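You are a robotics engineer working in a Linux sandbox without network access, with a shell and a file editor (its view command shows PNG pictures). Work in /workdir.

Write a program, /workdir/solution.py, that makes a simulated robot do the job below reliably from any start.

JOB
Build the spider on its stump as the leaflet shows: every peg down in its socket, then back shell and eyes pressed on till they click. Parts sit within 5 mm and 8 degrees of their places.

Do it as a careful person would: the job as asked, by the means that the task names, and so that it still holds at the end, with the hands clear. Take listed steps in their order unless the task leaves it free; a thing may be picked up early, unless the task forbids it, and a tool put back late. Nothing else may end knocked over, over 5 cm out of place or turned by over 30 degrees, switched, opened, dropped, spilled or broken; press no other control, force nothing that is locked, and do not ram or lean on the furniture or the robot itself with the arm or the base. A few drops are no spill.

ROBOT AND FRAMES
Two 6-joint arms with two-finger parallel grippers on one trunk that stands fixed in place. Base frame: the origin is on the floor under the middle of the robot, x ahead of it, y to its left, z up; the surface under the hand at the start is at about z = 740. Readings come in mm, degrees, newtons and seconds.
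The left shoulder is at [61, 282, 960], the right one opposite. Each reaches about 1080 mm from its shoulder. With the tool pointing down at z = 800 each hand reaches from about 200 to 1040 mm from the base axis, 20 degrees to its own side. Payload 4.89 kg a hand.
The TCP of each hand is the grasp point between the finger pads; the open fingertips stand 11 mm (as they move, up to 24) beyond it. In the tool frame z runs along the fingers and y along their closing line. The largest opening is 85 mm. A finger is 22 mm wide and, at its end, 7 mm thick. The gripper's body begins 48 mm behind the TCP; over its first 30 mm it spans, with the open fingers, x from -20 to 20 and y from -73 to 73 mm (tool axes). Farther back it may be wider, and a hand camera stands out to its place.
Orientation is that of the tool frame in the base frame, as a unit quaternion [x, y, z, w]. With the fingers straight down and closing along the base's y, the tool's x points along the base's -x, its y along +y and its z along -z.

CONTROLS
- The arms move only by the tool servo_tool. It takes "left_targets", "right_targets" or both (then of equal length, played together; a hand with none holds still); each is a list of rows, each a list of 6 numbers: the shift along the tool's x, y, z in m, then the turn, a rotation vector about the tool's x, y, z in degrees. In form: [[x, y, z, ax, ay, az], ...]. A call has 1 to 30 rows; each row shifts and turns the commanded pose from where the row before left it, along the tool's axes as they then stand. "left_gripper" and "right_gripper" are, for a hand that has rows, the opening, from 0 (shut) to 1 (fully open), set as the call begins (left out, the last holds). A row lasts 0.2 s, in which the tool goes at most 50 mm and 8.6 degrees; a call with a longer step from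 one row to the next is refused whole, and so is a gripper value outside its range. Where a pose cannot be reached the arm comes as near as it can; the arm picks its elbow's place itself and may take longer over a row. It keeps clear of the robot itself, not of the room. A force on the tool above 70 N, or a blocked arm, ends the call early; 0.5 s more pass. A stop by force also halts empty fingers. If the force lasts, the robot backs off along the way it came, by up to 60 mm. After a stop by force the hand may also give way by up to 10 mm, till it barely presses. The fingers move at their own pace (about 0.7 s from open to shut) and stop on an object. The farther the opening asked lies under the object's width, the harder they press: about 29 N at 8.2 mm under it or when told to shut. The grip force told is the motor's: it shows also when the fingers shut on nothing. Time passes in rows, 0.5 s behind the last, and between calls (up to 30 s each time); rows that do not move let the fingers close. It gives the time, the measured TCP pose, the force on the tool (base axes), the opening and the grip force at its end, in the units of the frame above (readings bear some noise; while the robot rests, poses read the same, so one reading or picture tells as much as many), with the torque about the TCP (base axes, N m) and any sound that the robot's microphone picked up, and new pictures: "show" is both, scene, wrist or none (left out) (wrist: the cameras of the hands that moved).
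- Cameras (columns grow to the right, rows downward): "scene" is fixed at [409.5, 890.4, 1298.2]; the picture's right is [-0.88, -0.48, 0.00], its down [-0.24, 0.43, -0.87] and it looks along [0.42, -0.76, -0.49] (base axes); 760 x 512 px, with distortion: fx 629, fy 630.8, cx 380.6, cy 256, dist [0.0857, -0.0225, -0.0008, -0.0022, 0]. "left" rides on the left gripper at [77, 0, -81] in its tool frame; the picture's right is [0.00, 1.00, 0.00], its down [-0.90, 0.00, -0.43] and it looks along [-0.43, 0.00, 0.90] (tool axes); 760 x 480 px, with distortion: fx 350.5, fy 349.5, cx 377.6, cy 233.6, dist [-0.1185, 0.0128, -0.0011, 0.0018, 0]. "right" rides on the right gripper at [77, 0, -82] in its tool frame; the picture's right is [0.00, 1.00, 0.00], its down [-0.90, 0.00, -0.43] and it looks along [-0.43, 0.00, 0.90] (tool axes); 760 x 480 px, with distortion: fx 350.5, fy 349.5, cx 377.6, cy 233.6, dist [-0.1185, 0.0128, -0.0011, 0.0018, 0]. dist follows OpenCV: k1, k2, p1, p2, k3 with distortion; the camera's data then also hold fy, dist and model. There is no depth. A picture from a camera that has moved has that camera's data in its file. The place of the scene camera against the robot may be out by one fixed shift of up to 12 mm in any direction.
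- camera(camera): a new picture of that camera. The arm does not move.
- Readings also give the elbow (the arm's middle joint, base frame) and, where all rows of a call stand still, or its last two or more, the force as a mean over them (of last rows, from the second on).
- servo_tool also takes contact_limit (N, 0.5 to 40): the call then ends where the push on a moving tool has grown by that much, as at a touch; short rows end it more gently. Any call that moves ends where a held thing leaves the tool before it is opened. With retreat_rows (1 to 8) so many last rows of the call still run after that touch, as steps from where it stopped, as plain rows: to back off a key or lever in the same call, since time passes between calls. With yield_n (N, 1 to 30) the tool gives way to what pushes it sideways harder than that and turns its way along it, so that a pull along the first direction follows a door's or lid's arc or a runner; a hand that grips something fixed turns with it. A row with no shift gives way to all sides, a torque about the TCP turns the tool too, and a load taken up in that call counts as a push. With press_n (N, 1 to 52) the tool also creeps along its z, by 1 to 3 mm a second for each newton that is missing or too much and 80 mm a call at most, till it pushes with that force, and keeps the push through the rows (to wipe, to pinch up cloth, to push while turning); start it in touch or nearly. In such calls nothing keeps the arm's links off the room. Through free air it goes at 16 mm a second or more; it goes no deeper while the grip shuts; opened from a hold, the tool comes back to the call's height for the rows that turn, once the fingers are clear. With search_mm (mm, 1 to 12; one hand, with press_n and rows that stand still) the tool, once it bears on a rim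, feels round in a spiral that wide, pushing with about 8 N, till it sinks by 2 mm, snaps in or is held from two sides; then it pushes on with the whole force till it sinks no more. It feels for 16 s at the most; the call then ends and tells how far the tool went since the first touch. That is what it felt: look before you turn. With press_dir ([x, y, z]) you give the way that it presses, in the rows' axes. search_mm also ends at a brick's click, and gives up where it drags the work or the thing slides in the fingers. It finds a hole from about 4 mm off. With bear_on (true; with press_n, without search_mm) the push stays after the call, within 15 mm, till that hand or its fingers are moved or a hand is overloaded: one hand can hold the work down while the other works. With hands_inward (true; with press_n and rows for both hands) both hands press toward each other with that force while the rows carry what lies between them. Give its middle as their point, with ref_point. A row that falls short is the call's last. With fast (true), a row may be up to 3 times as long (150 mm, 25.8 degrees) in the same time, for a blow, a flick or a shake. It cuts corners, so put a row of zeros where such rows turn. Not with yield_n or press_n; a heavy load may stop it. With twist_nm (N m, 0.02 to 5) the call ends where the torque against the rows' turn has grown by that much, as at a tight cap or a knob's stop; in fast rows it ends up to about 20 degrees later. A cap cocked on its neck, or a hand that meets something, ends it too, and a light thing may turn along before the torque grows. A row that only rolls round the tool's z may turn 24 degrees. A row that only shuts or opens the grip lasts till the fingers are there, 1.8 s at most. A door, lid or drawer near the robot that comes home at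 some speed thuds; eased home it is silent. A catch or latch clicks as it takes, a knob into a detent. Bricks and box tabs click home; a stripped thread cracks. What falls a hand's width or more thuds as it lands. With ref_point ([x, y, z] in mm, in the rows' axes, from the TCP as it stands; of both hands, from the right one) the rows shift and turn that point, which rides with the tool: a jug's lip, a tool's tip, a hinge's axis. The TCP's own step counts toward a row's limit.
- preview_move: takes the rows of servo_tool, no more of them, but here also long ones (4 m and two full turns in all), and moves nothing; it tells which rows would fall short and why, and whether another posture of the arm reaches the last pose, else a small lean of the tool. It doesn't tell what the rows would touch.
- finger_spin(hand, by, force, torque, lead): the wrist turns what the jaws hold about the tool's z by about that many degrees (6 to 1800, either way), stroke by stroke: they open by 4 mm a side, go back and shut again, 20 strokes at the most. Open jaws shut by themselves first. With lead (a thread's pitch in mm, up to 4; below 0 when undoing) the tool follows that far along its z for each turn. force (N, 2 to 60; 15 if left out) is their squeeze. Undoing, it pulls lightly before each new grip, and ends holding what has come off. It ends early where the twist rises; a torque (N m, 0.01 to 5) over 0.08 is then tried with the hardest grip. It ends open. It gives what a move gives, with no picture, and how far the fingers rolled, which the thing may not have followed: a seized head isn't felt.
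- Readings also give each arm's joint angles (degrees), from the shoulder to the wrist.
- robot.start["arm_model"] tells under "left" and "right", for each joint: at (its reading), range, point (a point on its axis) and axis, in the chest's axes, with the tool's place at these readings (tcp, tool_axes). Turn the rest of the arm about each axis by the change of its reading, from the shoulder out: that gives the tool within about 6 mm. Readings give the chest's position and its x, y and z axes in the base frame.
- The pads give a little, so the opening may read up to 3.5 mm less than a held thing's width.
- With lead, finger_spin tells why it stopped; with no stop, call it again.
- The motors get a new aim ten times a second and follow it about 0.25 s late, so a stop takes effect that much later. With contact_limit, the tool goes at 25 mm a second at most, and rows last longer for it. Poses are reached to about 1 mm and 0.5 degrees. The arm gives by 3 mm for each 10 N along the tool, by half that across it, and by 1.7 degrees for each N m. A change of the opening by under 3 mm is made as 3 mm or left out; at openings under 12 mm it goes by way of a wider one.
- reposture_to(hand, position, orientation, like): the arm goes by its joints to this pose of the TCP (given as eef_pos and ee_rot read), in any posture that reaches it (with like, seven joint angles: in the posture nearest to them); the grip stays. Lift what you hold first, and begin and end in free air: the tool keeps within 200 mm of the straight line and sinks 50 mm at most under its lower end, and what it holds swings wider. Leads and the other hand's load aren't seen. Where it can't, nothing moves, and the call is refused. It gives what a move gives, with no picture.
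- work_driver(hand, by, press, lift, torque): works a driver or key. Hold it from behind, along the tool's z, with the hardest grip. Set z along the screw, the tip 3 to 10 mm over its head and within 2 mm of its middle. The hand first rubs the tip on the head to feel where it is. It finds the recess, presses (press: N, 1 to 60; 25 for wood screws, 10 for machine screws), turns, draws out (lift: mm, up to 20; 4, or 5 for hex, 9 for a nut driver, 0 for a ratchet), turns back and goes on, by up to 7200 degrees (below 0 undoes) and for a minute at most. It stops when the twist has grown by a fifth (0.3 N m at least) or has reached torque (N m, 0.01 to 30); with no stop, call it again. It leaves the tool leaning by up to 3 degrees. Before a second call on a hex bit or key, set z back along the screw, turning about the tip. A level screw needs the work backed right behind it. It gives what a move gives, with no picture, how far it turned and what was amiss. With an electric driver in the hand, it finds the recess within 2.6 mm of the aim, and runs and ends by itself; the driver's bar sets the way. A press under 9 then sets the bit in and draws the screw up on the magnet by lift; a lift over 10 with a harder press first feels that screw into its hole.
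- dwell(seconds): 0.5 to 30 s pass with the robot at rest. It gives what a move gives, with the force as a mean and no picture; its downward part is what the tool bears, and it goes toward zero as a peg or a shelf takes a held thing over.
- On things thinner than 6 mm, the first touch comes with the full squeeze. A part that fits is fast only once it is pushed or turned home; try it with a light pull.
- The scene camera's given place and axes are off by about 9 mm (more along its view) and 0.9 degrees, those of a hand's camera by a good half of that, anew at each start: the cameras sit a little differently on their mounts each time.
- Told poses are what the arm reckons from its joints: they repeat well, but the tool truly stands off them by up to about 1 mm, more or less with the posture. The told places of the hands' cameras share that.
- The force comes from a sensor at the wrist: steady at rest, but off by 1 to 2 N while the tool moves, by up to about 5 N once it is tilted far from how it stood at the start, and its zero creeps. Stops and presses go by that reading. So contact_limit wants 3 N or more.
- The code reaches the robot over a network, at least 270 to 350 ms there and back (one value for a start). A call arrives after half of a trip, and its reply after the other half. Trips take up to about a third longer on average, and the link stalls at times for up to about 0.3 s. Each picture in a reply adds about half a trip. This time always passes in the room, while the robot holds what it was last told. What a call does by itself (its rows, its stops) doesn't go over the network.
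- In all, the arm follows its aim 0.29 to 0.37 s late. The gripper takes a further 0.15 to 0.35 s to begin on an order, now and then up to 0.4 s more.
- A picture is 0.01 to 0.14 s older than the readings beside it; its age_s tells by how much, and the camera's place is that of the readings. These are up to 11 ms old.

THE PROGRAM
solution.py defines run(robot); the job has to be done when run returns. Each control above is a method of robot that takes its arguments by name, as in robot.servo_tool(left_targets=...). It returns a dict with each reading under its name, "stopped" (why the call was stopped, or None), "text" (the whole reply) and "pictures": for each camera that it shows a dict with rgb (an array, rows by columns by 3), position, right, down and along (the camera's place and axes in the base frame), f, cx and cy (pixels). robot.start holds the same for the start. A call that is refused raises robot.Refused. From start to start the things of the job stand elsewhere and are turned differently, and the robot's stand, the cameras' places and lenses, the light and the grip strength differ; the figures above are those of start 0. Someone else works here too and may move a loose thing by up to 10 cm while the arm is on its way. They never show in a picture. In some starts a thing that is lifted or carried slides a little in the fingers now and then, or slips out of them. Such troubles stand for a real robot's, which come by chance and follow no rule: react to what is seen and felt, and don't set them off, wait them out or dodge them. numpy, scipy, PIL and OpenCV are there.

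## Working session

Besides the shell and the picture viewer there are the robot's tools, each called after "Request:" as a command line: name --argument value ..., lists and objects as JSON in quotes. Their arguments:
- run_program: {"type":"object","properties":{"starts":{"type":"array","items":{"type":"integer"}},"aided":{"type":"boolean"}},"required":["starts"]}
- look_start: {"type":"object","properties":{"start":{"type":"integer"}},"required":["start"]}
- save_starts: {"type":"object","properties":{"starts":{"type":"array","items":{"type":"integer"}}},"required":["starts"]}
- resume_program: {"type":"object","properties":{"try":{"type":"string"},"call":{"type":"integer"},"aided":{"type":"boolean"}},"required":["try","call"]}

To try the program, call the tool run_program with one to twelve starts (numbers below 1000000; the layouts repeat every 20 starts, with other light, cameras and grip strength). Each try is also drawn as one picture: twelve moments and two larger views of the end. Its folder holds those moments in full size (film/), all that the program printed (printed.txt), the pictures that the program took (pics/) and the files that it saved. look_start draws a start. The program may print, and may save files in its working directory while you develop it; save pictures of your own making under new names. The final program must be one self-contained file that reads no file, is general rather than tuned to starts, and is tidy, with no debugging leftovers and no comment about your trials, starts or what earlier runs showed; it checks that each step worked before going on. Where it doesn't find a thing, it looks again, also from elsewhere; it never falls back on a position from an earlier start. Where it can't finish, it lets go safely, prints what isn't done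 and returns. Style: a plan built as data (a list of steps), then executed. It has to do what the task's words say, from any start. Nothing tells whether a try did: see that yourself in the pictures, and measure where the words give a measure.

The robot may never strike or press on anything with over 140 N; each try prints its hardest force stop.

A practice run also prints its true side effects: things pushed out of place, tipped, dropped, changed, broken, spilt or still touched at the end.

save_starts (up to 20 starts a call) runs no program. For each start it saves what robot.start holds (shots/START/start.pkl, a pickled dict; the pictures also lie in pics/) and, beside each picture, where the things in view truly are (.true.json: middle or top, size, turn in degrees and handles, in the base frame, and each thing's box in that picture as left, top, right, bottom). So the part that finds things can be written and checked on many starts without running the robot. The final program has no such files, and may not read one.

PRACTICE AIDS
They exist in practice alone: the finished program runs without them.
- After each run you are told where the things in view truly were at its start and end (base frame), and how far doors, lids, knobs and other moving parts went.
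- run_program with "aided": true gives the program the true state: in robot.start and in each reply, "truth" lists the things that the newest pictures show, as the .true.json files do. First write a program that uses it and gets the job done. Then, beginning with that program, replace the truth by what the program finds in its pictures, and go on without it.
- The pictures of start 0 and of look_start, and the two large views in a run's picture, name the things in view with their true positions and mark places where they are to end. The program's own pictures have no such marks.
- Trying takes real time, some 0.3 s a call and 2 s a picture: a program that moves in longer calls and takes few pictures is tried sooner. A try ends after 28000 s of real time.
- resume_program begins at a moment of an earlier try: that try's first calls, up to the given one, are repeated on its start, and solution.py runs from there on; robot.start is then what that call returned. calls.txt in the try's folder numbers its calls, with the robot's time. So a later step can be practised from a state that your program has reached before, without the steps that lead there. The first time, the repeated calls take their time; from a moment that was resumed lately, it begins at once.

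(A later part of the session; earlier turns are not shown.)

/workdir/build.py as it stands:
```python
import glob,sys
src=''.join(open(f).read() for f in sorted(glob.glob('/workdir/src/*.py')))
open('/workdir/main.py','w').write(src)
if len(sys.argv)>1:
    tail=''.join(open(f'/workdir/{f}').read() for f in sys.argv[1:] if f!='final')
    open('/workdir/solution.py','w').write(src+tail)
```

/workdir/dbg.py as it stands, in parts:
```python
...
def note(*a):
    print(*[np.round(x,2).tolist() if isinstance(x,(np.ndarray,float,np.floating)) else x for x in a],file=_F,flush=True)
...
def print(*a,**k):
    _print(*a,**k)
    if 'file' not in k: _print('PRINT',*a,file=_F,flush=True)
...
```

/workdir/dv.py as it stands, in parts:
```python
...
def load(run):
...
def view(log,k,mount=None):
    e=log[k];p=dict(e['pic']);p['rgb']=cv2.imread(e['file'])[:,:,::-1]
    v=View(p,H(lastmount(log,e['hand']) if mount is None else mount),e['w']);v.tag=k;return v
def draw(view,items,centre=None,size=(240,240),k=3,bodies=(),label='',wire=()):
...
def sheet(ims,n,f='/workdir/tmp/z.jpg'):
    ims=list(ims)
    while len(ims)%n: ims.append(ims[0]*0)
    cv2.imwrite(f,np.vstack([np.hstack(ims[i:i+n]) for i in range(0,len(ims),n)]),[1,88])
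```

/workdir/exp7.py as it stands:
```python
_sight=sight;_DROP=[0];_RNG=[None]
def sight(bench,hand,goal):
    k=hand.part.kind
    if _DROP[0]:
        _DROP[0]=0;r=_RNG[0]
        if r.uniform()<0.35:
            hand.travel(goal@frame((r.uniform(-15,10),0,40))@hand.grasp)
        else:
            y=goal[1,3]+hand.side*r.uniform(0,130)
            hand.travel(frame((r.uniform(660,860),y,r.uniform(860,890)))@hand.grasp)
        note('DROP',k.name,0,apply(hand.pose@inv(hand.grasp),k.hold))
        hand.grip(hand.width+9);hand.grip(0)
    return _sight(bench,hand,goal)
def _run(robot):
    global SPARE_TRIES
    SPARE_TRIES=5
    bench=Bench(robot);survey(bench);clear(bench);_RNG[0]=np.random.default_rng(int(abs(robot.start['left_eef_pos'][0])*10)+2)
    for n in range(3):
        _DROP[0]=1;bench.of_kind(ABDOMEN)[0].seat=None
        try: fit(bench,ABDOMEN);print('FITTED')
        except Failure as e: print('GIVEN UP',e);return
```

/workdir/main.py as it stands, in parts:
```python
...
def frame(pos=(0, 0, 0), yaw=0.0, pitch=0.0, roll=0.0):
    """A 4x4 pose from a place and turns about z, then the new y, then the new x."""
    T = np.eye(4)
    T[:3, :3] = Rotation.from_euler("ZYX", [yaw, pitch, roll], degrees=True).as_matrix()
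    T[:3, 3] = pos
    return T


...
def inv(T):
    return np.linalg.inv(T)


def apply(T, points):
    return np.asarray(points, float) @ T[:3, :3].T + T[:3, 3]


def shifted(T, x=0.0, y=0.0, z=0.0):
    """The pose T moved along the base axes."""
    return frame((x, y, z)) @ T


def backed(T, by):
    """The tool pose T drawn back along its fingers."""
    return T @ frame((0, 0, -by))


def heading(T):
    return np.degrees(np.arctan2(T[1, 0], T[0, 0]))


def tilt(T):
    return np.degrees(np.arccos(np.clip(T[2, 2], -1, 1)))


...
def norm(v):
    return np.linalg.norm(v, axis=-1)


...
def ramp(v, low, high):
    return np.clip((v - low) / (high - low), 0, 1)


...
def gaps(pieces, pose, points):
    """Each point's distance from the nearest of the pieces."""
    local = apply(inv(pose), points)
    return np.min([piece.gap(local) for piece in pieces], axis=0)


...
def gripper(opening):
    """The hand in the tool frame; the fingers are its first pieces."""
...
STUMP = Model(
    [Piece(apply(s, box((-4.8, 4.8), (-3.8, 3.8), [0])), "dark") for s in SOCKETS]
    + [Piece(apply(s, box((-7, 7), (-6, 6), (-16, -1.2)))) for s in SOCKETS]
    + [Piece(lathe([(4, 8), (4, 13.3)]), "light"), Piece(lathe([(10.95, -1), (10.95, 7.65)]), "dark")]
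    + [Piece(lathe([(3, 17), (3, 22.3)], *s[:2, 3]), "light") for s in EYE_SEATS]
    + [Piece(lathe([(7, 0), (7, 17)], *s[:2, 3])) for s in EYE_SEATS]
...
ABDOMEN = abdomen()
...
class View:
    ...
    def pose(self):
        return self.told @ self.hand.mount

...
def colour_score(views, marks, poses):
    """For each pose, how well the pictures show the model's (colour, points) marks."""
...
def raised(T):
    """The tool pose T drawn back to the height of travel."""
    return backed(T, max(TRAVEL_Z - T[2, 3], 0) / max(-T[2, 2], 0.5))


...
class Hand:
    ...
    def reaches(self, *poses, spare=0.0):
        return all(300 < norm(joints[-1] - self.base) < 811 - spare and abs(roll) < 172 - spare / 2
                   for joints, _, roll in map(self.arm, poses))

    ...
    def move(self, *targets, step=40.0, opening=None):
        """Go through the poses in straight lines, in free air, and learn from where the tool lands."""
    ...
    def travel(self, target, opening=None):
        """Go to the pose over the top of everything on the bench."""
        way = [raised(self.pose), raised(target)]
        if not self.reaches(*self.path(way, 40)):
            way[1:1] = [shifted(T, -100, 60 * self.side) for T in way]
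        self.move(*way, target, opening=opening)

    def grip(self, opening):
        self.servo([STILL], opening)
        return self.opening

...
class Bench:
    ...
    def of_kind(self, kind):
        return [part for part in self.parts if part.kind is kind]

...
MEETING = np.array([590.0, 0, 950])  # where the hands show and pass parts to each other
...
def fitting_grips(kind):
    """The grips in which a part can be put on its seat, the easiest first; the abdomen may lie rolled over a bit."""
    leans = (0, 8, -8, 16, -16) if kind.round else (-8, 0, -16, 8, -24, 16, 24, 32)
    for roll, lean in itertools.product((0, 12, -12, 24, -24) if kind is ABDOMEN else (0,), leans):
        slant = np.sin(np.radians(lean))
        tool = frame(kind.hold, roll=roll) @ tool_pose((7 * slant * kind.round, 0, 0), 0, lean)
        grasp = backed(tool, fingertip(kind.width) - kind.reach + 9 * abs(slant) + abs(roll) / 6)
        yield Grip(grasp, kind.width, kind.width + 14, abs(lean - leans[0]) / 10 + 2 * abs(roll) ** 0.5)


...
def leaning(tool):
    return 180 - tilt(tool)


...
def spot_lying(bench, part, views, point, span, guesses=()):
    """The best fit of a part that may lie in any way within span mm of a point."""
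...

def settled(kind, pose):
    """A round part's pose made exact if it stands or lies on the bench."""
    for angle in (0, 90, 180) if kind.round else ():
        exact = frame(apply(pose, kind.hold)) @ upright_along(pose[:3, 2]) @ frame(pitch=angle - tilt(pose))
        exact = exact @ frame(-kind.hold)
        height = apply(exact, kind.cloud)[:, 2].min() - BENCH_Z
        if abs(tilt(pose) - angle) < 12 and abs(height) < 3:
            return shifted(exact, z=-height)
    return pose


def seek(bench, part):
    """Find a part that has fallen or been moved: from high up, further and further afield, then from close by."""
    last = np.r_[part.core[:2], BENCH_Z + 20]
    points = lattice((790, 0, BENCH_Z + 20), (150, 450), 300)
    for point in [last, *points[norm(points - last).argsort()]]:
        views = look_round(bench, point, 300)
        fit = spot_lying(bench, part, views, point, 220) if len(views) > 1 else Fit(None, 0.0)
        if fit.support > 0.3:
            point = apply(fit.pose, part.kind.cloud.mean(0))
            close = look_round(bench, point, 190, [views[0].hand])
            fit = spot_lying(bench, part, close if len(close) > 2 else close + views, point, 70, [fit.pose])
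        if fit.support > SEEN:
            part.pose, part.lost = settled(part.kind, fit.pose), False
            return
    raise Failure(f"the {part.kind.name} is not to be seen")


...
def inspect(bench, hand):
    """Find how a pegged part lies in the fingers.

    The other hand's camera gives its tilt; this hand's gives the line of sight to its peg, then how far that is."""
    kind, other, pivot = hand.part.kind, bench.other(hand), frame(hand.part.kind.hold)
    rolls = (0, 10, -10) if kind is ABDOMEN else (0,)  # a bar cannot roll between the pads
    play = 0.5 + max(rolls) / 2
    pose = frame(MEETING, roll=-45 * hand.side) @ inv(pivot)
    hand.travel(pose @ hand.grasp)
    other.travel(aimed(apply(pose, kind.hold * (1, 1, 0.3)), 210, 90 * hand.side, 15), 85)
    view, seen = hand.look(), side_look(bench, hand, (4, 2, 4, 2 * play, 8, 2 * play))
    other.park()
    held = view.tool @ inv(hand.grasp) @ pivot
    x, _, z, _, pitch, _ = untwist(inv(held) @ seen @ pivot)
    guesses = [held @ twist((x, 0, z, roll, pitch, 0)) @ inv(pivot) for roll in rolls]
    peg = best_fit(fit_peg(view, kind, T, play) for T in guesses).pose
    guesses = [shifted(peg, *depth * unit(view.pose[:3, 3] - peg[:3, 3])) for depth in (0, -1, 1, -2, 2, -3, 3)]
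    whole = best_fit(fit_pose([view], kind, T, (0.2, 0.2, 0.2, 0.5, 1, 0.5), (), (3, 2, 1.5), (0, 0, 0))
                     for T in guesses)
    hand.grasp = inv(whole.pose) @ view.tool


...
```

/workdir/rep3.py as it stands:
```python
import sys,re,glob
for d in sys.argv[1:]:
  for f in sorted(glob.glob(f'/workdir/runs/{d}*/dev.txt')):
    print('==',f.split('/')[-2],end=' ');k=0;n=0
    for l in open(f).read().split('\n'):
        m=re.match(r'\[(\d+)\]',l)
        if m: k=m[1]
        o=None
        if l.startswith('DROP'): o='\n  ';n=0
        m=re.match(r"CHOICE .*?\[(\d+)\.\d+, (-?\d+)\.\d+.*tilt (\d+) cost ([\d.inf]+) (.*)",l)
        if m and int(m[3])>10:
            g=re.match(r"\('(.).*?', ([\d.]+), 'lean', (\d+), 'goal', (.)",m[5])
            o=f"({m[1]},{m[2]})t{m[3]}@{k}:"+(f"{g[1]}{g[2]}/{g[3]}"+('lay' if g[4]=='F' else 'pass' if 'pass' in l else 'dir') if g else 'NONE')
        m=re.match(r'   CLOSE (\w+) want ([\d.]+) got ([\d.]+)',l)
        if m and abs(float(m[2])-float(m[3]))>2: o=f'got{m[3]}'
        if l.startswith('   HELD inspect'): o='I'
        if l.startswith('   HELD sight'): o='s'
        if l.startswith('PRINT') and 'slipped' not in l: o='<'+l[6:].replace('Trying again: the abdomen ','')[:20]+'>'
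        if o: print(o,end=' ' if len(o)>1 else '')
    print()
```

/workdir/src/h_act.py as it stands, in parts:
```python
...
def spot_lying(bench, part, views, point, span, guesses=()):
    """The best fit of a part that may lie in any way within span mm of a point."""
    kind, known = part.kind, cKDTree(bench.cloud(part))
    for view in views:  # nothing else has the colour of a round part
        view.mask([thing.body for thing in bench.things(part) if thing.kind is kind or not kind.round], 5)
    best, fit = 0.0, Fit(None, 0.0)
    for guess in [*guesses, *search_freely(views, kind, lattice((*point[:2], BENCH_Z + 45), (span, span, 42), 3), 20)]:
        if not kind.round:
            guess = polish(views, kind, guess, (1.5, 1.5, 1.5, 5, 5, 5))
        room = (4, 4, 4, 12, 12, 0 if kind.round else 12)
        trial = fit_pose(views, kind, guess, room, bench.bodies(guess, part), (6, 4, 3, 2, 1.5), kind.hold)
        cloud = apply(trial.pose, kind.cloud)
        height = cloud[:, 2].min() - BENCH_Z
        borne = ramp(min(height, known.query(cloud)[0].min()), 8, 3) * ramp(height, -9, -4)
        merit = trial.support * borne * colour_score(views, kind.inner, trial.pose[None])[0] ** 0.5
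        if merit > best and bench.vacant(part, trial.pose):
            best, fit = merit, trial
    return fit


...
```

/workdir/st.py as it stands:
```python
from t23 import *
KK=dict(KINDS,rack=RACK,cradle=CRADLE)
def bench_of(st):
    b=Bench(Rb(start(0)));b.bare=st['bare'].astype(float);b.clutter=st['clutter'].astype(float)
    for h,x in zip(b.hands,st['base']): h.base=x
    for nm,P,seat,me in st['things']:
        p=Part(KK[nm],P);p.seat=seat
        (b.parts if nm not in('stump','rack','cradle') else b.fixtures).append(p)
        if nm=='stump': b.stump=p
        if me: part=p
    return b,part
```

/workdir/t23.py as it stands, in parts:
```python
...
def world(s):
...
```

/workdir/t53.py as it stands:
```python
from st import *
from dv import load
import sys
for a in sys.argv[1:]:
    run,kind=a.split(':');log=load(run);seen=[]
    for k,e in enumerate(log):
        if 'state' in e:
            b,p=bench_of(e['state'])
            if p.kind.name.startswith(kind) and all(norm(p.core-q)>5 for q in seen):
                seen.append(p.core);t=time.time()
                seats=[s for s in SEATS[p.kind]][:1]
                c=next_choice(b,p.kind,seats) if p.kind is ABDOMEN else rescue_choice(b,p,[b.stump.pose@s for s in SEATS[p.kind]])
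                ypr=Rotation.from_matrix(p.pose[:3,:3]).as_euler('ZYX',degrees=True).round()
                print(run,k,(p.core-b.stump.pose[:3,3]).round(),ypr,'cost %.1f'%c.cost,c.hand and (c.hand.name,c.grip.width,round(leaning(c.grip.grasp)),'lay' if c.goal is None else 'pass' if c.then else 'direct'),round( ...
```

```bash
cd /workdir && cat dv.py | head -50; cat > t55.py <<'E'
from dv import *
ims=[]
for run in ('021_start7','021_start10'):
    log=load(run);sp=[s for e in log for s in e.get('spots',[])]
    tgt={'021_start7':(896,121,761),'021_start10':(887,-21,761)}[run]
    sp=[s for s in sp if s['pose'] is not None and s['span']<100 and norm(apply(s['pose'],ABDOMEN.hold)-tgt)<4]
    s=sp[0];print(run,len(sp),s['views'])
    for k in s['views'][:4]: ims.append(draw(view(log,k),[(ABDOMEN,s['pose'])],np.array(tgt,float),(80,80),2,label=str(k)))
sheet(ims,4)
E
python3 t55.py
```

```text
from main import *
import os,pickle,time,glob
np.set_printoptions(precision=2,suppress=True,linewidth=200)
KINDS={k.name:k for k in (LONG_LEG,SHORT_LEG,FEELER,ABDOMEN,SHELL,EYE)};KINDS['stump']=STUMP
class H:
    def __init__(s,m=np.eye(4)): s.mount=m
def load(run):
    f=glob.glob(f'/workdir/runs/{run}*/log.pkl')[0]
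    log=pickle.load(open(f,'rb'))
    for h in('left','right'):
        fs=sorted(glob.glob(f[:-7]+f'pics/*_{h}.png'),key=lambda n:int(n.split('/')[-1].split('_')[0]))
        for e,n in zip([e for e in log if e['hand']==h],fs): e['file']=n
    for k,e in enumerate(log):
        if os.path.exists(f[:-7]+f'v{k}.png'): e['file']=f[:-7]+f'v{k}.png'
    return log
def lastmount(log,hand): return [e['mount'] for e in log if e['hand']==hand][-1]
def view(log,k,mount=None):
    e=log[k];p=dict(e['pic']);p['rgb']=cv2.imread(e['file'])[:,:,::-1]
    v=View(p,H(lastmount(log,e['hand']) if mount is None else mount),e['w']);v.tag=k;return v
def draw(view,items,centre=None,size=(240,240),k=3,bodies=(),label='',wire=()):
    if centre is None: c=np.array([380,240])
    else: c=view.pixels(np.array(centre,float))
    x0=int(np.clip(c[0]-size[0]/2,0,760-size[0]));y0=int(np.clip(c[1]-size[1]/2,0,480-size[1]))
    im=np.clip(view.lens['rgb'][y0:y0+size[1],x0:x0+size[0],::-1]*1.0,0,255)
    im=(255*(im/255)**0.8).astype(np.uint8)
    im=cv2.resize(im,None,fx=k,fy=k,interpolation=cv2.INTER_CUBIC)
    for model,pose in items:
        P,N,T=outline(view,model.pieces,pose,bodies)
        for q in view.pixels(apply(pose,P)):
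            cv2.circle(im,tuple(np.rint((((q-[x0,y0])+.5)*k-.5)*16).astype(int)),14 if k>1 else 8,(0,255,0),-1,cv2.LINE_AA,4)
    for pieces,pose in wire:
        for p in pieces:
            w=apply(pose,p.points)
            if apply(inv(view.pose),w)[:,2].min()<5: continue
            q=((view.pixels(w)-[x0,y0]+.5)*k-.5).astype(np.int32)
            cv2.polylines(im,[cv2.convexHull(q)],True,(255,255,0),1)
    im=im[::-1,::-1].copy();cv2.putText(im,label,(3,14),0,.5,(255,0,255),1,cv2.LINE_AA);return im
def sheet(ims,n,f='/workdir/tmp/z.jpg'):
    ims=list(ims)
    while len(ims)%n: ims.append(ims[0]*0)
    cv2.imwrite(f,np.vstack([np.hstack(ims[i:i+n]) for i in range(0,len(ims),n)]),[1,88])
021_start7 3 [55, 56, 57, 58]
021_start10 5 [78, 75, 76, 77]
```

View /workdir/tmp/z.jpg

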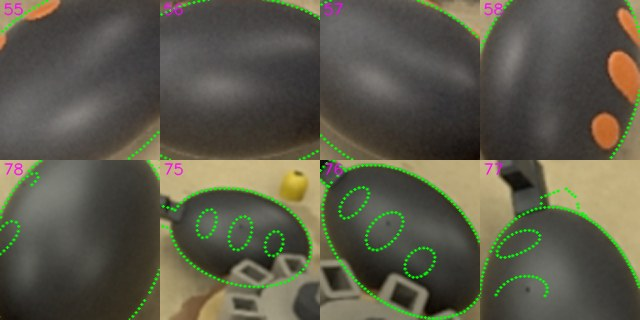

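```bash
cd /workdir && python3 - <<'E'
def sub(p,a,b):
    s=open(p).read();assert s.count(a)==1,(p,a);open(p,'w').write(s.replace(a,b))
sub('src/h_act.py','''def settled(kind, pose):''','''def likenesses(kind, pose):
    """The poses in which a part looks much the same: the abdomen may be rolled over or lie end for end."""
    turns = itertools.product((0, 180), range(0, 360, 30)) if kind is ABDOMEN else [(0, 0)]
    return [pose @ frame(kind.hold, yaw, 0, roll) @ frame(-kind.hold) for yaw, roll in turns]


def settled(kind, pose):''')
sub('src/h_act.py','''            fit = spot_lying(bench, part, close if len(close) > 2 else close + views, point, 70, [fit.pose])
''','''            guesses = likenesses(part.kind, fit.pose)
            fit = spot_lying(bench, part, close if len(close) > 2 else close + views, point, 70, guesses)
''')
sub('src/g_choose.py','''    for roll, lean in itertools.product((0, 12, -12, 24, -24) if kind is ABDOMEN else (0,), leans):
''','''    rolls = sorted(range(-48, 49, 12), key=abs) if kind is ABDOMEN else (0,)
    for roll, lean in itertools.product(rolls, leans):
''')
sub('src/g_choose.py','may lie rolled over a bit.','may lie partly rolled over.')
sub('src/h_act.py','''    pose = frame(MEETING, roll=-45 * hand.side) @ inv(pivot)
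''','''    pose = frame(MEETING, roll=-45 * hand.side - np.degrees(np.arcsin(hand.grasp[2, 1]))) @ inv(pivot)
''')
E
python3 build.py dbg.py exp7.py; awk 'length>120' main.py
cat > t56.py <<'E'
from st import *
from dv import load,view
for run in sys.argv[1:]:
    log=load(run);sp=[s for e in log for s in e.get('spots',[])];out=[];n=0
    for a,s in zip(sp,sp[1:]):
        if s['span']<100 and a['pose'] is not None and n<7:
            n+=1;b,p=bench_of(s['state']);t=time.time()
            r=spot_lying(b,p,[view(log,k) for k in s['views']],s['point'],70,likenesses(p.kind,a['pose']))
            out.append(f"{r.support:.2f}{apply(r.pose,p.kind.hold).round().astype(int).tolist()}t{tilt(r.pose):.0f}h{heading(r.pose):.0f}".replace(' ',''))
    print(run,*out,round(time.time()-t))
b=world(1);p=b.of_kind(ABDOMEN)[0]
for g in list(fitting_grips(ABDOMEN))[::8]:
    print([(round(leaning(T)),h.reaches(T,raised(T),spare=10)) for h in b.hands for T in [frame(MEETING, roll=-45 * h.side - np.degrees(np.arcsin(g.grasp[2, 1]))) @ inv(frame(ABDOMEN.hold))@g.grasp]],round(gaps(gripper(g.opening).pieces,g.grasp,ABDOMEN.cloud).min(),1),end=' ')
E
python3 t56.py 021_start7 021_start10; python3 t53.py 021_start5:ab 021_start11:ab 021_start7:ab 021_start10:ab 020_start12:ab 021_start2:ab| cut -c5-
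```

```text
021_start7 0.85[786,189,760]t135h22 0.34[889,116,761]t170h29 0.74[896,121,761]t57h-125 0.25[860,104,764]t152h-136 0.41[1181,518,763]t86h-62 0.30[889,116,761]t169h24 0.18[859,96,763]t144h-150 12
021_start10 0.82[920,-53,760]t148h85 0.88[953,44,761]t138h-178 0.89[571,84,761]t137h-156 0.19[849,-9,762]t95h123 0.87[887,-22,761]t135h-160 0.25[872,-21,767]t136h-37 0.34[1176,477,769]t148h53 8
[(46, True), (46, True)] 6.9 [(46, True), (46, True)] 7.0 [(46, True), (46, True)] 7.0 [(46, True), (46, True)] 7.2 [(46, True), (46, True)] 7.3 [(46, True), (46, True)] 7.6 [(46, True), (46, True)] 7.6 [(46, True), (46, True)] 8.1 [(46, True), (46, True)] 8.1 start5 33 [120. 112. -22.] [-125.   -2. -137.] cost 13.8 ('left', 10.0, 160, 'pass') 2
start5 54 [-181.   50.  -22.] [-4.  1. 44.] cost 14.6 ('left', 47.4, 36, 'direct') 0
start5 64 [-228.  -36.  -23.] [14.  1. 44.] cost 14.6 ('left', 47.4, 36, 'direct') 0
start5 94 [-228.  -31.  -22.] [14.  1. 44.] cost 14.6 ('left', 47.4, 36, 'direct') 0
start11 35 [ 83.  58. -23.] [-37.  10. 146.] cost 13.9 ('left', 10.0, 160, 'pass') 1
start11 51 [133.  58. -22.] [ -54.   -1. -138.] cost 15.3 ('right', 10.0, 160, 'pass') 2
start11 73 [-222.   -9.  -22.] [-31.   1.  44.] cost 17.3 ('left', 47.4, 49, 'direct') 0
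start11 83 [-251. -190.  -22.] [ 4.  1. 44.] cost 14.6 ('left', 47.4, 36, 'direct') 0
start11 93 [-250. -184.  -22.] [19.  1. 44.] cost 14.6 ('left', 47.4, 36, 'direct') 0
start11 113 [-247. -192.  -22.] [16.  1. 44.] cost 14.6 ('left', 47.4, 36, 'direct') 0
start7 33 [-39. 113. -23.] [  22.   -1. -136.] cost 15.7 ('left', 19.0, 90, 'pass') 2
start7 236 [ 72.  45. -21.] [54.  2. 63.] cost 22.4 ('left', 45.5, 75, 'lay') 1
start10 32 [ 95. -79. -23.] [ 85.   9. 149.] cost 13.8 ('right', 10.0, 140, 'pass') 2
start10 47 [128.  19. -22.] [-178.   -3. -138.] cost 22.0 ('left', 45.5, 132, 'lay') 1
start10 57 [-254.   58.  -22.] [-156.   -1. -137.] cost 13.2 ('right', 19.0, 90, 'pass') 3
start10 243 [ 62. -48. -22.] [ 19.   2. 159.] cost inf None 1
start12 30 [111. 123. -21.] [ 75.  -1. -58.] cost 21.9 ('left', 47.4, 47, 'direct') 0
start12 41 [-232.  -12.  -21.] [ 13.  -1. -57.] cost 15.6 ('right', 47.4, 36, 'direct') 0
start12 52 [-225.   -8.  -20.] [ 17.  15. -62.] cost 17.3 ('right', 47.4, 39, 'direct') 0
start2 35 [ 84.  98. -20.] [-94.  -2. -57.] cost 19.1 ('right', 45.5, 67, 'pass') 2
start2 51 [ 89. -58. -20.] [-29. -19.  95.] cost 20.5 ('right', 45.5, 90, 'lay') 2
start2 61 [-276.  -44.  -23.] [ -6.   9. 148.] cost 12.0 ('left', 10.0, 140, 'pass') 3
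start2 79 [-126.  -64.  -19.] [-44. -19.  96.] cost 13.2 ('left', 19.0, 90, 'pass') 3
```

```bash
cd /workdir && python3 - <<'E'
def sub(p,a,b):
    s=open(p).read();assert s.count(a)==1,(p,a);open(p,'w').write(s.replace(a,b))
sub('src/h_act.py','''        merit = trial.support * borne * colour_score(views, kind.inner, trial.pose[None])[0] ** 0.5
''','''        outside = ramp(gaps(STUMP.pieces, bench.stump.pose, cloud).min(), -14, -7)
        merit = trial.support * borne * outside * colour_score(views, kind.inner, trial.pose[None])[0] ** 0.5
''')
E
python3 build.py dbg.py exp7.py
cat > t57.py <<'E'
from st import *
from dv import load,view
def d(r,K): return 'none' if r.pose is None else f"{r.support:.2f}{apply(r.pose,K.hold).round().astype(int).tolist()}t{tilt(r.pose):.0f}".replace(' ','')
for run in sys.argv[1:]:
    log=load(run);sp=[s for e in log for s in e.get('spots',[])];out=[];n=0
    for a,s in zip(sp,sp[1:]):
        if s['span']<100 and a['pose'] is not None and n<9:
            n+=1;b,p=bench_of(s['state']);t=time.time()
            r0=spot_lying(b,p,[view(log,k) for k in a['views']],a['point'],220)
            r=spot_lying(b,p,[view(log,k) for k in s['views']],s['point'],70,likenesses(p.kind,r0.pose) if r0.pose is not None else [])
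            out.append(d(r0,p.kind)+'>'+d(r,p.kind))
    print(run,*out)
E
python3 t57.py 021_start7 & python3 t57.py 021_start10; wait
```

```text
021_start10 0.49[920,-53,760]t69>0.82[920,-53,760]t148 0.89[953,44,761]t138>0.88[953,44,761]t138 0.96[571,83,760]t137>0.89[571,84,761]t137 0.31[849,-8,760]t161>0.19[849,-9,762]t95 0.49[887,-22,761]t51>0.87[887,-22,761]t135 0.40[873,-20,765]t121>0.25[872,-21,767]t136 0.31[1176,477,770]t133>0.34[1176,477,769]t148 0.57[890,-19,763]t72>0.88[887,-22,761]t137 0.34[865,-17,763]t141>0.25[869,-20,766]t168
021_start7 0.96[785,189,760]t137>0.85[786,189,760]t135 0.15[883,114,765]t70>0.34[889,116,761]t170 0.39[894,120,760]t167>0.74[896,121,761]t57 0.36[839,67,788]t77>0.19[886,116,761]t126 0.33[1173,532,761]t120>0.41[1181,518,763]t86 0.11[848,97,778]t10>0.30[889,116,761]t169 0.29[886,113,760]t96>0.25[886,114,763]t127 0.42[848,68,800]t98>0.15[849,69,800]t136 0.36[1200,509,760]t172>0.44[1182,513,764]t88
```

```bash
cd /workdir && python3 - <<'E'
def sub(p,a,b):
    s=open(p).read();assert s.count(a)==1,(p,a);open(p,'w').write(s.replace(a,b))
sub('src/h_act.py','''        outside = ramp(gaps(STUMP.pieces, bench.stump.pose, cloud).min(), -14, -7)
        merit = trial.support * borne * outside * colour_score''','''        merit = trial.support * borne * colour_score''')
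E
python3 build.py dbg.py exp7.py
```

```text
(no output)
```

Request:
run_program --starts '[5,7,8,10,11,15]'

```text
start 5: the program ran to its end; ended at 778 s after 256 calls; force stops 0; side effects: none; picture: runs/022_start5/film.png
truly, at the start (base frame, mm): long spider leg middle [832.0, 296.0, 783.0], turned 0.0 degrees; long spider leg middle [832.0, 386.0, 783.0], turned 0.0 degrees; long spider leg middle [832.0, -244.0, 783.0], turned 0.0 degrees; long spider leg middle [832.0, -334.0, 783.0], turned 0.0 degrees; short spider leg middle [823.0, 251.0, 779.0], turned 0.0 degrees; short spider leg middle [823.0, 341.0, 779.0], turned 0.0 degrees; short spider leg middle [823.0, -199.0, 779.0], turned 0.0 degrees; short spider leg middle [823.0, -289.0, 779.0], turned 0.0 degrees; spider feeler middle [803.0, 206.0, 775.0], turned 0.0 degrees; spider feeler middle [803.0, -154.0, 775.0], turned 0.0 degrees; spider abdomen middle [824.0, 456.0, 794.0], turned 0.0 degrees; back shell middle [731.0, -442.0, 755.0], turned 73.0 degrees; spider eye middle [741.0, -327.0, 748.0], turned -69.0 degrees; spider eye middle [946.0, -310.0, 748.0], turned -149.0 degrees
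truly, at the end (base frame, mm): long spider leg middle [832.0, 296.0, 783.0], turned 0.0 degrees; long spider leg middle [832.0, 386.0, 783.0], turned 0.0 degrees; long spider leg middle [832.0, -244.0, 783.0], turned 0.0 degrees; long spider leg middle [832.0, -334.0, 783.0], turned 0.0 degrees; short spider leg middle [823.0, 251.0, 779.0], turned 0.0 degrees; short spider leg middle [823.0, 341.0, 779.0], turned 0.0 degrees; short spider leg middle [823.0, -199.0, 779.0], turned 0.0 degrees; short spider leg middle [823.0, -289.0, 779.0], turned 0.0 degrees; spider feeler middle [803.0, 206.0, 775.0], turned 0.0 degrees; spider feeler middle [803.0, -154.0, 775.0], turned 0.0 degrees; spider abdomen middle [891.0, 26.0, 792.0], turned 0.0 degrees; back shell middle [731.0, -442.0, 755.0], turned 73.0 degrees; spider eye middle [741.0, -327.0, 748.0], turned -69.0 degrees; spider eye middle [946.0, -310.0, 748.0], turned -149.0 degrees; spider leaflet middle [1127.0, 37.0, 873.0], turned -99.0 degrees
Trying again: the abdomen has slipped out of the fingers.
FITTED
Trying again: the abdomen has slipped out of the fingers.
FITTED
Trying again: the abdomen has slipped out of the fingers.
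FITTED

start 7: the program ran to its end; ended at 743 s after 253 calls; force stops 0; side effects: none; picture: runs/022_start7/film.png
truly, at the start (base frame, mm): long spider leg middle [832.0, 346.0, 783.0], turned 0.0 degrees; long spider leg middle [832.0, 436.0, 783.0], turned 0.0 degrees; long spider leg middle [832.0, -194.0, 783.0], turned 0.0 degrees; long spider leg middle [832.0, -284.0, 783.0], turned 0.0 degrees; short spider leg middle [823.0, 301.0, 779.0], turned 0.0 degrees; short spider leg middle [823.0, 391.0, 779.0], turned 0.0 degrees; short spider leg middle [823.0, -149.0, 779.0], turned 0.0 degrees; short spider leg middle [823.0, -239.0, 779.0], turned 0.0 degrees; spider feeler middle [803.0, 256.0, 775.0], turned 0.0 degrees; spider feeler middle [803.0, -104.0, 775.0], turned 0.0 degrees; spider abdomen middle [824.0, 506.0, 794.0], turned 0.0 degrees; back shell middle [644.0, -152.0, 755.0], turned -36.0 degrees; spider eye middle [770.0, -410.0, 748.0], turned -171.0 degrees; spider eye middle [993.0, -254.0, 748.0], turned -142.0 degrees
truly, at the end (base frame, mm): long spider leg middle [832.0, 346.0, 783.0], turned 0.0 degrees; long spider leg middle [832.0, 436.0, 783.0], turned 0.0 degrees; long spider leg middle [832.0, -194.0, 783.0], turned 0.0 degrees; long spider leg middle [832.0, -284.0, 783.0], turned 0.0 degrees; short spider leg middle [823.0, 301.0, 779.0], turned 0.0 degrees; short spider leg middle [823.0, 391.0, 779.0], turned 0.0 degrees; short spider leg middle [823.0, -149.0, 779.0], turned 0.0 degrees; short spider leg middle [823.0, -239.0, 779.0], turned 0.0 degrees; spider feeler middle [803.0, 256.0, 775.0], turned 0.0 degrees; spider feeler middle [803.0, -104.0, 775.0], turned 0.0 degrees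; spider abdomen middle [891.0, 76.0, 792.0], turned 0.0 degrees; back shell middle [644.0, -152.0, 755.0], turned -36.0 degrees; spider eye middle [770.0, -410.0, 748.0], turned -171.0 degrees; spider eye middle [993.0, -254.0, 748.0], turned -142.0 degrees; spider leaflet middle [1044.0, 46.0, 873.0], turned -99.0 degrees
Trying again: the abdomen has slipped out of the fingers.
FITTED
Trying again: the abdomen has slipped out of the fingers.
FITTED
Trying again: the abdomen has slipped out of the fingers.
FITTED

start 8: the program ran to its end; ended at 861 s after 285 calls; force stops 0; side effects: none; picture: runs/022_start8/film.png
truly, at the start (base frame, mm): long spider leg middle [832.0, 296.0, 783.0], turned 0.0 degrees; long spider leg middle [832.0, 386.0, 783.0], turned 0.0 degrees; long spider leg middle [832.0, -244.0, 783.0], turned 0.0 degrees; long spider leg middle [832.0, -334.0, 783.0], turned 0.0 degrees; short spider leg middle [823.0, 251.0, 779.0], turned 0.0 degrees; short spider leg middle [823.0, 341.0, 779.0], turned 0.0 degrees; short spider leg middle [823.0, -199.0, 779.0], turned 0.0 degrees; short spider leg middle [823.0, -289.0, 779.0], turned 0.0 degrees; spider feeler middle [803.0, 206.0, 775.0], turned 0.0 degrees; spider feeler middle [803.0, -154.0, 775.0], turned 0.0 degrees; spider abdomen middle [824.0, 456.0, 794.0], turned 0.0 degrees; back shell middle [901.0, -505.0, 755.0], turned 135.0 degrees; spider eye middle [945.0, -365.0, 748.0], turned -104.0 degrees; spider eye middle [872.0, -162.0, 748.0], turned 160.0 degrees
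truly, at the end (base frame, mm): long spider leg middle [832.0, 296.0, 783.0], turned 0.0 degrees; long spider leg middle [832.0, 386.0, 783.0], turned 0.0 degrees; long spider leg middle [832.0, -244.0, 783.0], turned 0.0 degrees; long spider leg middle [832.0, -334.0, 783.0], turned 0.0 degrees; short spider leg middle [823.0, 251.0, 779.0], turned 0.0 degrees; short spider leg middle [823.0, 341.0, 779.0], turned 0.0 degrees; short spider leg middle [823.0, -199.0, 779.0], turned 0.0 degrees; short spider leg middle [823.0, -289.0, 779.0], turned 0.0 degrees; spider feeler middle [803.0, 206.0, 775.0], turned 0.0 degrees; spider feeler middle [803.0, -154.0, 775.0], turned 0.0 degrees; spider abdomen middle [891.0, 26.0, 792.0], turned 0.0 degrees; back shell middle [901.0, -505.0, 755.0], turned 135.0 degrees; spider eye middle [945.0, -365.0, 748.0], turned -104.0 degrees; spider eye middle [872.0, -162.0, 748.0], turned 160.0 degrees; spider leaflet middle [1082.0, -43.0, 873.0], turned -93.0 degrees
Trying again: the abdomen has slipped out of the fingers.
FITTED
Trying again: the abdomen has slipped out of the fingers.
FITTED
Trying again: the abdomen has slipped out of the fingers.
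FITTED

start 10: the program ran to its end; ended at 812 s after 279 calls; force stops 0; side effects: none; picture: runs/022_start10/film.png
truly, at the start (base frame, mm): long spider leg middle [832.0, 296.0, 783.0], turned 0.0 degrees; long spider leg middle [832.0, 386.0, 783.0], turned 0.0 degrees; long spider leg middle [832.0, -244.0, 783.0], turned 0.0 degrees; long spider leg middle [832.0, -334.0, 783.0], turned 0.0 degrees; short spider leg middle [823.0, 251.0, 779.0], turned 0.0 degrees; short spider leg middle [823.0, 341.0, 779.0], turned 0.0 degrees; short spider leg middle [823.0, -199.0, 779.0], turned 0.0 degrees; short spider leg middle [823.0, -289.0, 779.0], turned 0.0 degrees; spider feeler middle [803.0, 206.0, 775.0], turned 0.0 degrees; spider feeler middle [803.0, -154.0, 775.0], turned 0.0 degrees; spider abdomen middle [824.0, 456.0, 794.0], turned 0.0 degrees; back shell middle [649.0, -58.0, 755.0], turned -97.0 degrees; spider eye middle [716.0, 20.0, 748.0], turned 87.0 degrees; spider eye middle [903.0, -113.0, 748.0], turned 120.0 degrees
truly, at the end (base frame, mm): long spider leg middle [832.0, 296.0, 783.0], turned 0.0 degrees; long spider leg middle [832.0, 386.0, 783.0], turned 0.0 degrees; long spider leg middle [832.0, -244.0, 783.0], turned 0.0 degrees; long spider leg middle [832.0, -334.0, 783.0], turned 0.0 degrees; short spider leg middle [823.0, 251.0, 779.0], turned 0.0 degrees; short spider leg middle [823.0, 341.0, 779.0], turned 0.0 degrees; short spider leg middle [823.0, -199.0, 779.0], turned 0.0 degrees; short spider leg middle [823.0, -289.0, 779.0], turned 0.0 degrees; spider feeler middle [803.0, 206.0, 775.0], turned 0.0 degrees; spider feeler middle [803.0, -154.0, 775.0], turned 0.0 degrees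; spider abdomen middle [891.0, 26.0, 792.0], turned 0.0 degrees; back shell middle [649.0, -58.0, 755.0], turned -97.0 degrees; spider eye middle [580.0, 10.0, 748.0], turned 87.0 degrees; spider eye middle [903.0, -113.0, 748.0], turned 120.0 degrees; spider leaflet middle [1090.0, 90.0, 873.0], turned -90.0 degrees
Trying again: the abdomen has slipped out of the fingers.
FITTED
Trying again: the abdomen has slipped out of the fingers.
FITTED
Trying again: the abdomen has slipped out of the fingers.
FITTED

start 11: the program ran to its end; ended at 731 s after 244 calls; force stops 0; side effects: none; picture: runs/022_start11/film.png
truly, at the start (base frame, mm): long spider leg middle [832.0, 346.0, 783.0], turned 0.0 degrees; long spider leg middle [832.0, 436.0, 783.0], turned 0.0 degrees; long spider leg middle [832.0, -194.0, 783.0], turned 0.0 degrees; long spider leg middle [832.0, -284.0, 783.0], turned 0.0 degrees; short spider leg middle [823.0, 301.0, 779.0], turned 0.0 degrees; short spider leg middle [823.0, 391.0, 779.0], turned 0.0 degrees; short spider leg middle [823.0, -149.0, 779.0], turned 0.0 degrees; short spider leg middle [823.0, -239.0, 779.0], turned 0.0 degrees; spider feeler middle [803.0, 256.0, 775.0], turned 0.0 degrees; spider feeler middle [803.0, -104.0, 775.0], turned 0.0 degrees; spider abdomen middle [824.0, 506.0, 794.0], turned 0.0 degrees; back shell middle [717.0, 6.0, 755.0], turned -78.0 degrees; spider eye middle [1015.0, -336.0, 748.0], turned 165.0 degrees; spider eye middle [929.0, -227.0, 748.0], turned 26.0 degrees
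truly, at the end (base frame, mm): long spider leg middle [832.0, 346.0, 783.0], turned 0.0 degrees; long spider leg middle [832.0, 436.0, 783.0], turned 0.0 degrees; long spider leg middle [832.0, -194.0, 783.0], turned 0.0 degrees; long spider leg middle [832.0, -284.0, 783.0], turned 0.0 degrees; short spider leg middle [823.0, 301.0, 779.0], turned 0.0 degrees; short spider leg middle [823.0, -149.0, 779.0], turned 0.0 degrees; short spider leg middle [823.0, -239.0, 779.0], turned 0.0 degrees; spider feeler middle [803.0, 256.0, 775.0], turned 0.0 degrees; spider feeler middle [803.0, -104.0, 775.0], turned 0.0 degrees; spider abdomen middle [891.0, 76.0, 792.0], turned 0.0 degrees; back shell middle [591.0, 1.0, 755.0], turned -108.0 degrees; spider eye middle [1015.0, -336.0, 748.0], turned 165.0 degrees; spider eye middle [929.0, -227.0, 748.0], turned 26.0 degrees; spider leaflet middle [1115.0, 136.0, 873.0], turned -80.0 degrees; shipping label middle [765.0, -758.0, 815.0], turned -90.0 degrees; clip box middle [658.0, -773.0, 754.0], turned -86.0 degrees
Trying again: the abdomen has slipped out of the fingers.
FITTED
Trying again: the abdomen has slipped out of the fingers.
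FITTED
Trying again: the abdomen has slipped out of the fingers.
FITTED

start 15: the program ran to its end; ended at 770 s after 206 calls; force stops 0; side effects: none; picture: runs/022_start15/film.png
truly, at the start (base frame, mm): long spider leg middle [832.0, 296.0, 783.0], turned 0.0 degrees; long spider leg middle [832.0, 386.0, 783.0], turned 0.0 degrees; long spider leg middle [832.0, -244.0, 783.0], turned 0.0 degrees; long spider leg middle [832.0, -334.0, 783.0], turned 0.0 degrees; short spider leg middle [823.0, 251.0, 779.0], turned 0.0 degrees; short spider leg middle [823.0, 341.0, 779.0], turned 0.0 degrees; short spider leg middle [823.0, -199.0, 779.0], turned 0.0 degrees; short spider leg middle [823.0, -289.0, 779.0], turned 0.0 degrees; spider feeler middle [803.0, 206.0, 775.0], turned 0.0 degrees; spider feeler middle [803.0, -154.0, 775.0], turned 0.0 degrees; spider abdomen middle [824.0, 456.0, 794.0], turned 0.0 degrees; back shell middle [678.0, -122.0, 755.0], turned -45.0 degrees; spider eye middle [601.0, -295.0, 748.0], turned -67.0 degrees; spider eye middle [1010.0, -257.0, 748.0], turned 10.0 degrees
truly, at the end (base frame, mm): long spider leg middle [832.0, 296.0, 783.0], turned 0.0 degrees; long spider leg middle [832.0, 386.0, 783.0], turned 0.0 degrees; long spider leg middle [832.0, -244.0, 783.0], turned 0.0 degrees; long spider leg middle [832.0, -334.0, 783.0], turned 0.0 degrees; short spider leg middle [823.0, 251.0, 779.0], turned 0.0 degrees; short spider leg middle [823.0, 341.0, 779.0], turned 0.0 degrees; short spider leg middle [823.0, -199.0, 779.0], turned 0.0 degrees; short spider leg middle [823.0, -289.0, 779.0], turned 0.0 degrees; spider feeler middle [803.0, 206.0, 775.0], turned 0.0 degrees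; spider feeler middle [803.0, -154.0, 775.0], turned 0.0 degrees; spider abdomen middle [806.0, 180.0, 759.0], turned 17.0 degrees; back shell middle [678.0, -122.0, 755.0], turned -45.0 degrees; spider eye middle [601.0, -295.0, 748.0], turned -67.0 degrees; spider eye middle [1010.0, -257.0, 748.0], turned 10.0 degrees; spider leaflet middle [1086.0, 20.0, 873.0], turned -77.0 degrees
Trying again: the abdomen has slipped out of the fingers.
Trying again: no hand can get at the abdomen.
Trying again: no hand can get at the abdomen.
Trying again: no hand can get at the abdomen.
Trying again: no hand can get at the abdomen.
Trying again: no hand can get at the abdomen.
GIVEN UP the tries are used up
```

```bash
cd /workdir && python3 rep3.py 022 | cut -c1-420
```

```text
== 022_start10 
   (927,80)t135@32:l19.0/90pass IsIs<FITTED> 
   (949,-52)t149@51:r10.0/160pass Is<FITTED> 
   (940,14)t149@66:r10.0/180pass IssIssIs<FITTED> 
== 022_start11 
   (919,8)t165@40:r10.0/140pass Is<FITTED> 
   Is<FITTED> 
   (597,88)t133@71:r10.0/140pass Is<FITTED> 
== 022_start15 
   (813,181)t62@40:NONE <Trying again: no han> (813,181)t51@51:NONE <Trying again: no han> (813,182)t164@66:NONE <Trying again: no han> (814,181)t50@81:NONE <Trying again: no han> (813,182)t167@100:NONE <Trying again: no han> <GIVEN UP the tries a> 
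== 022_start5 
   (966,-20)t97@32:l45.5/79pass got42.2 Iss<FITTED> 
   (648,47)t137@52:l10.0/160pass IsIs<FITTED> 
   (903,92)t136@72:l10.0/160pass Is<FITTED> 
== 022_start7 
   (783,176)t115@33:r19.0/90pass Is<FITTED> 
   (914,45)t139@53:r10.0/140pass Is<FITTED> 
   (926,113)t138@68:l10.0/160pass Iss<FITTED> 
== 022_start8 
   (946,25)t149@29:l45.5/144lay got43.2 (623,-25)t158@39:l10.0/160pass Is<FITTED> 
   (945,-61)t158@54:r10.0/160pass Is<FITTED> 
   (948,212)t132@71:l45.5/123lay got39.2 (555,-8)t149@82:r10.0/140pass Is<FITTED> 
```

```bash
cd /workdir && python3 - <<'E'
s=open('exp7.py').read()
a=s.index("        if r.uniform()<0.35");b=s.index("        note('DROP'")
s=s[:a]+'''        P=frame((r.uniform(620,660),goal[1,3]*0.5+r.uniform(-40,60),0),r.uniform(-50,50),0,r.choice([44,-44,50,-50,30,-30]))@frame(-k.hold)
        T=P@hand.grasp;low=min(apply(T,gripper(56).cloud)[:,2].min(),apply(P,k.cloud)[:,2].min())
        hand.travel(shifted(T,z=743-low))
'''+s[b:].replace("hand.grip(hand.width+9);hand.grip(0)","hand.grip(hand.width+9);w=hand.width;hand.move(backed(hand.pose,60),step=10);hand.grip(0)")
open('exp8.py','w').write(s)
E
python3 build.py dbg.py exp8.py; sed -n 1,12p exp8.py
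```

```text
_sight=sight;_DROP=[0];_RNG=[None]
def sight(bench,hand,goal):
    k=hand.part.kind
    if _DROP[0]:
        _DROP[0]=0;r=_RNG[0]
        P=frame((r.uniform(620,660),goal[1,3]*0.5+r.uniform(-40,60),0),r.uniform(-50,50),0,r.choice([44,-44,50,-50,30,-30]))@frame(-k.hold)
        T=P@hand.grasp;low=min(apply(T,gripper(56).cloud)[:,2].min(),apply(P,k.cloud)[:,2].min())
        hand.travel(shifted(T,z=743-low))
        note('DROP',k.name,0,apply(hand.pose@inv(hand.grasp),k.hold))
        hand.grip(hand.width+9);w=hand.width;hand.move(backed(hand.pose,60),step=10);hand.grip(0)
    return _sight(bench,hand,goal)
def _run(robot):
```

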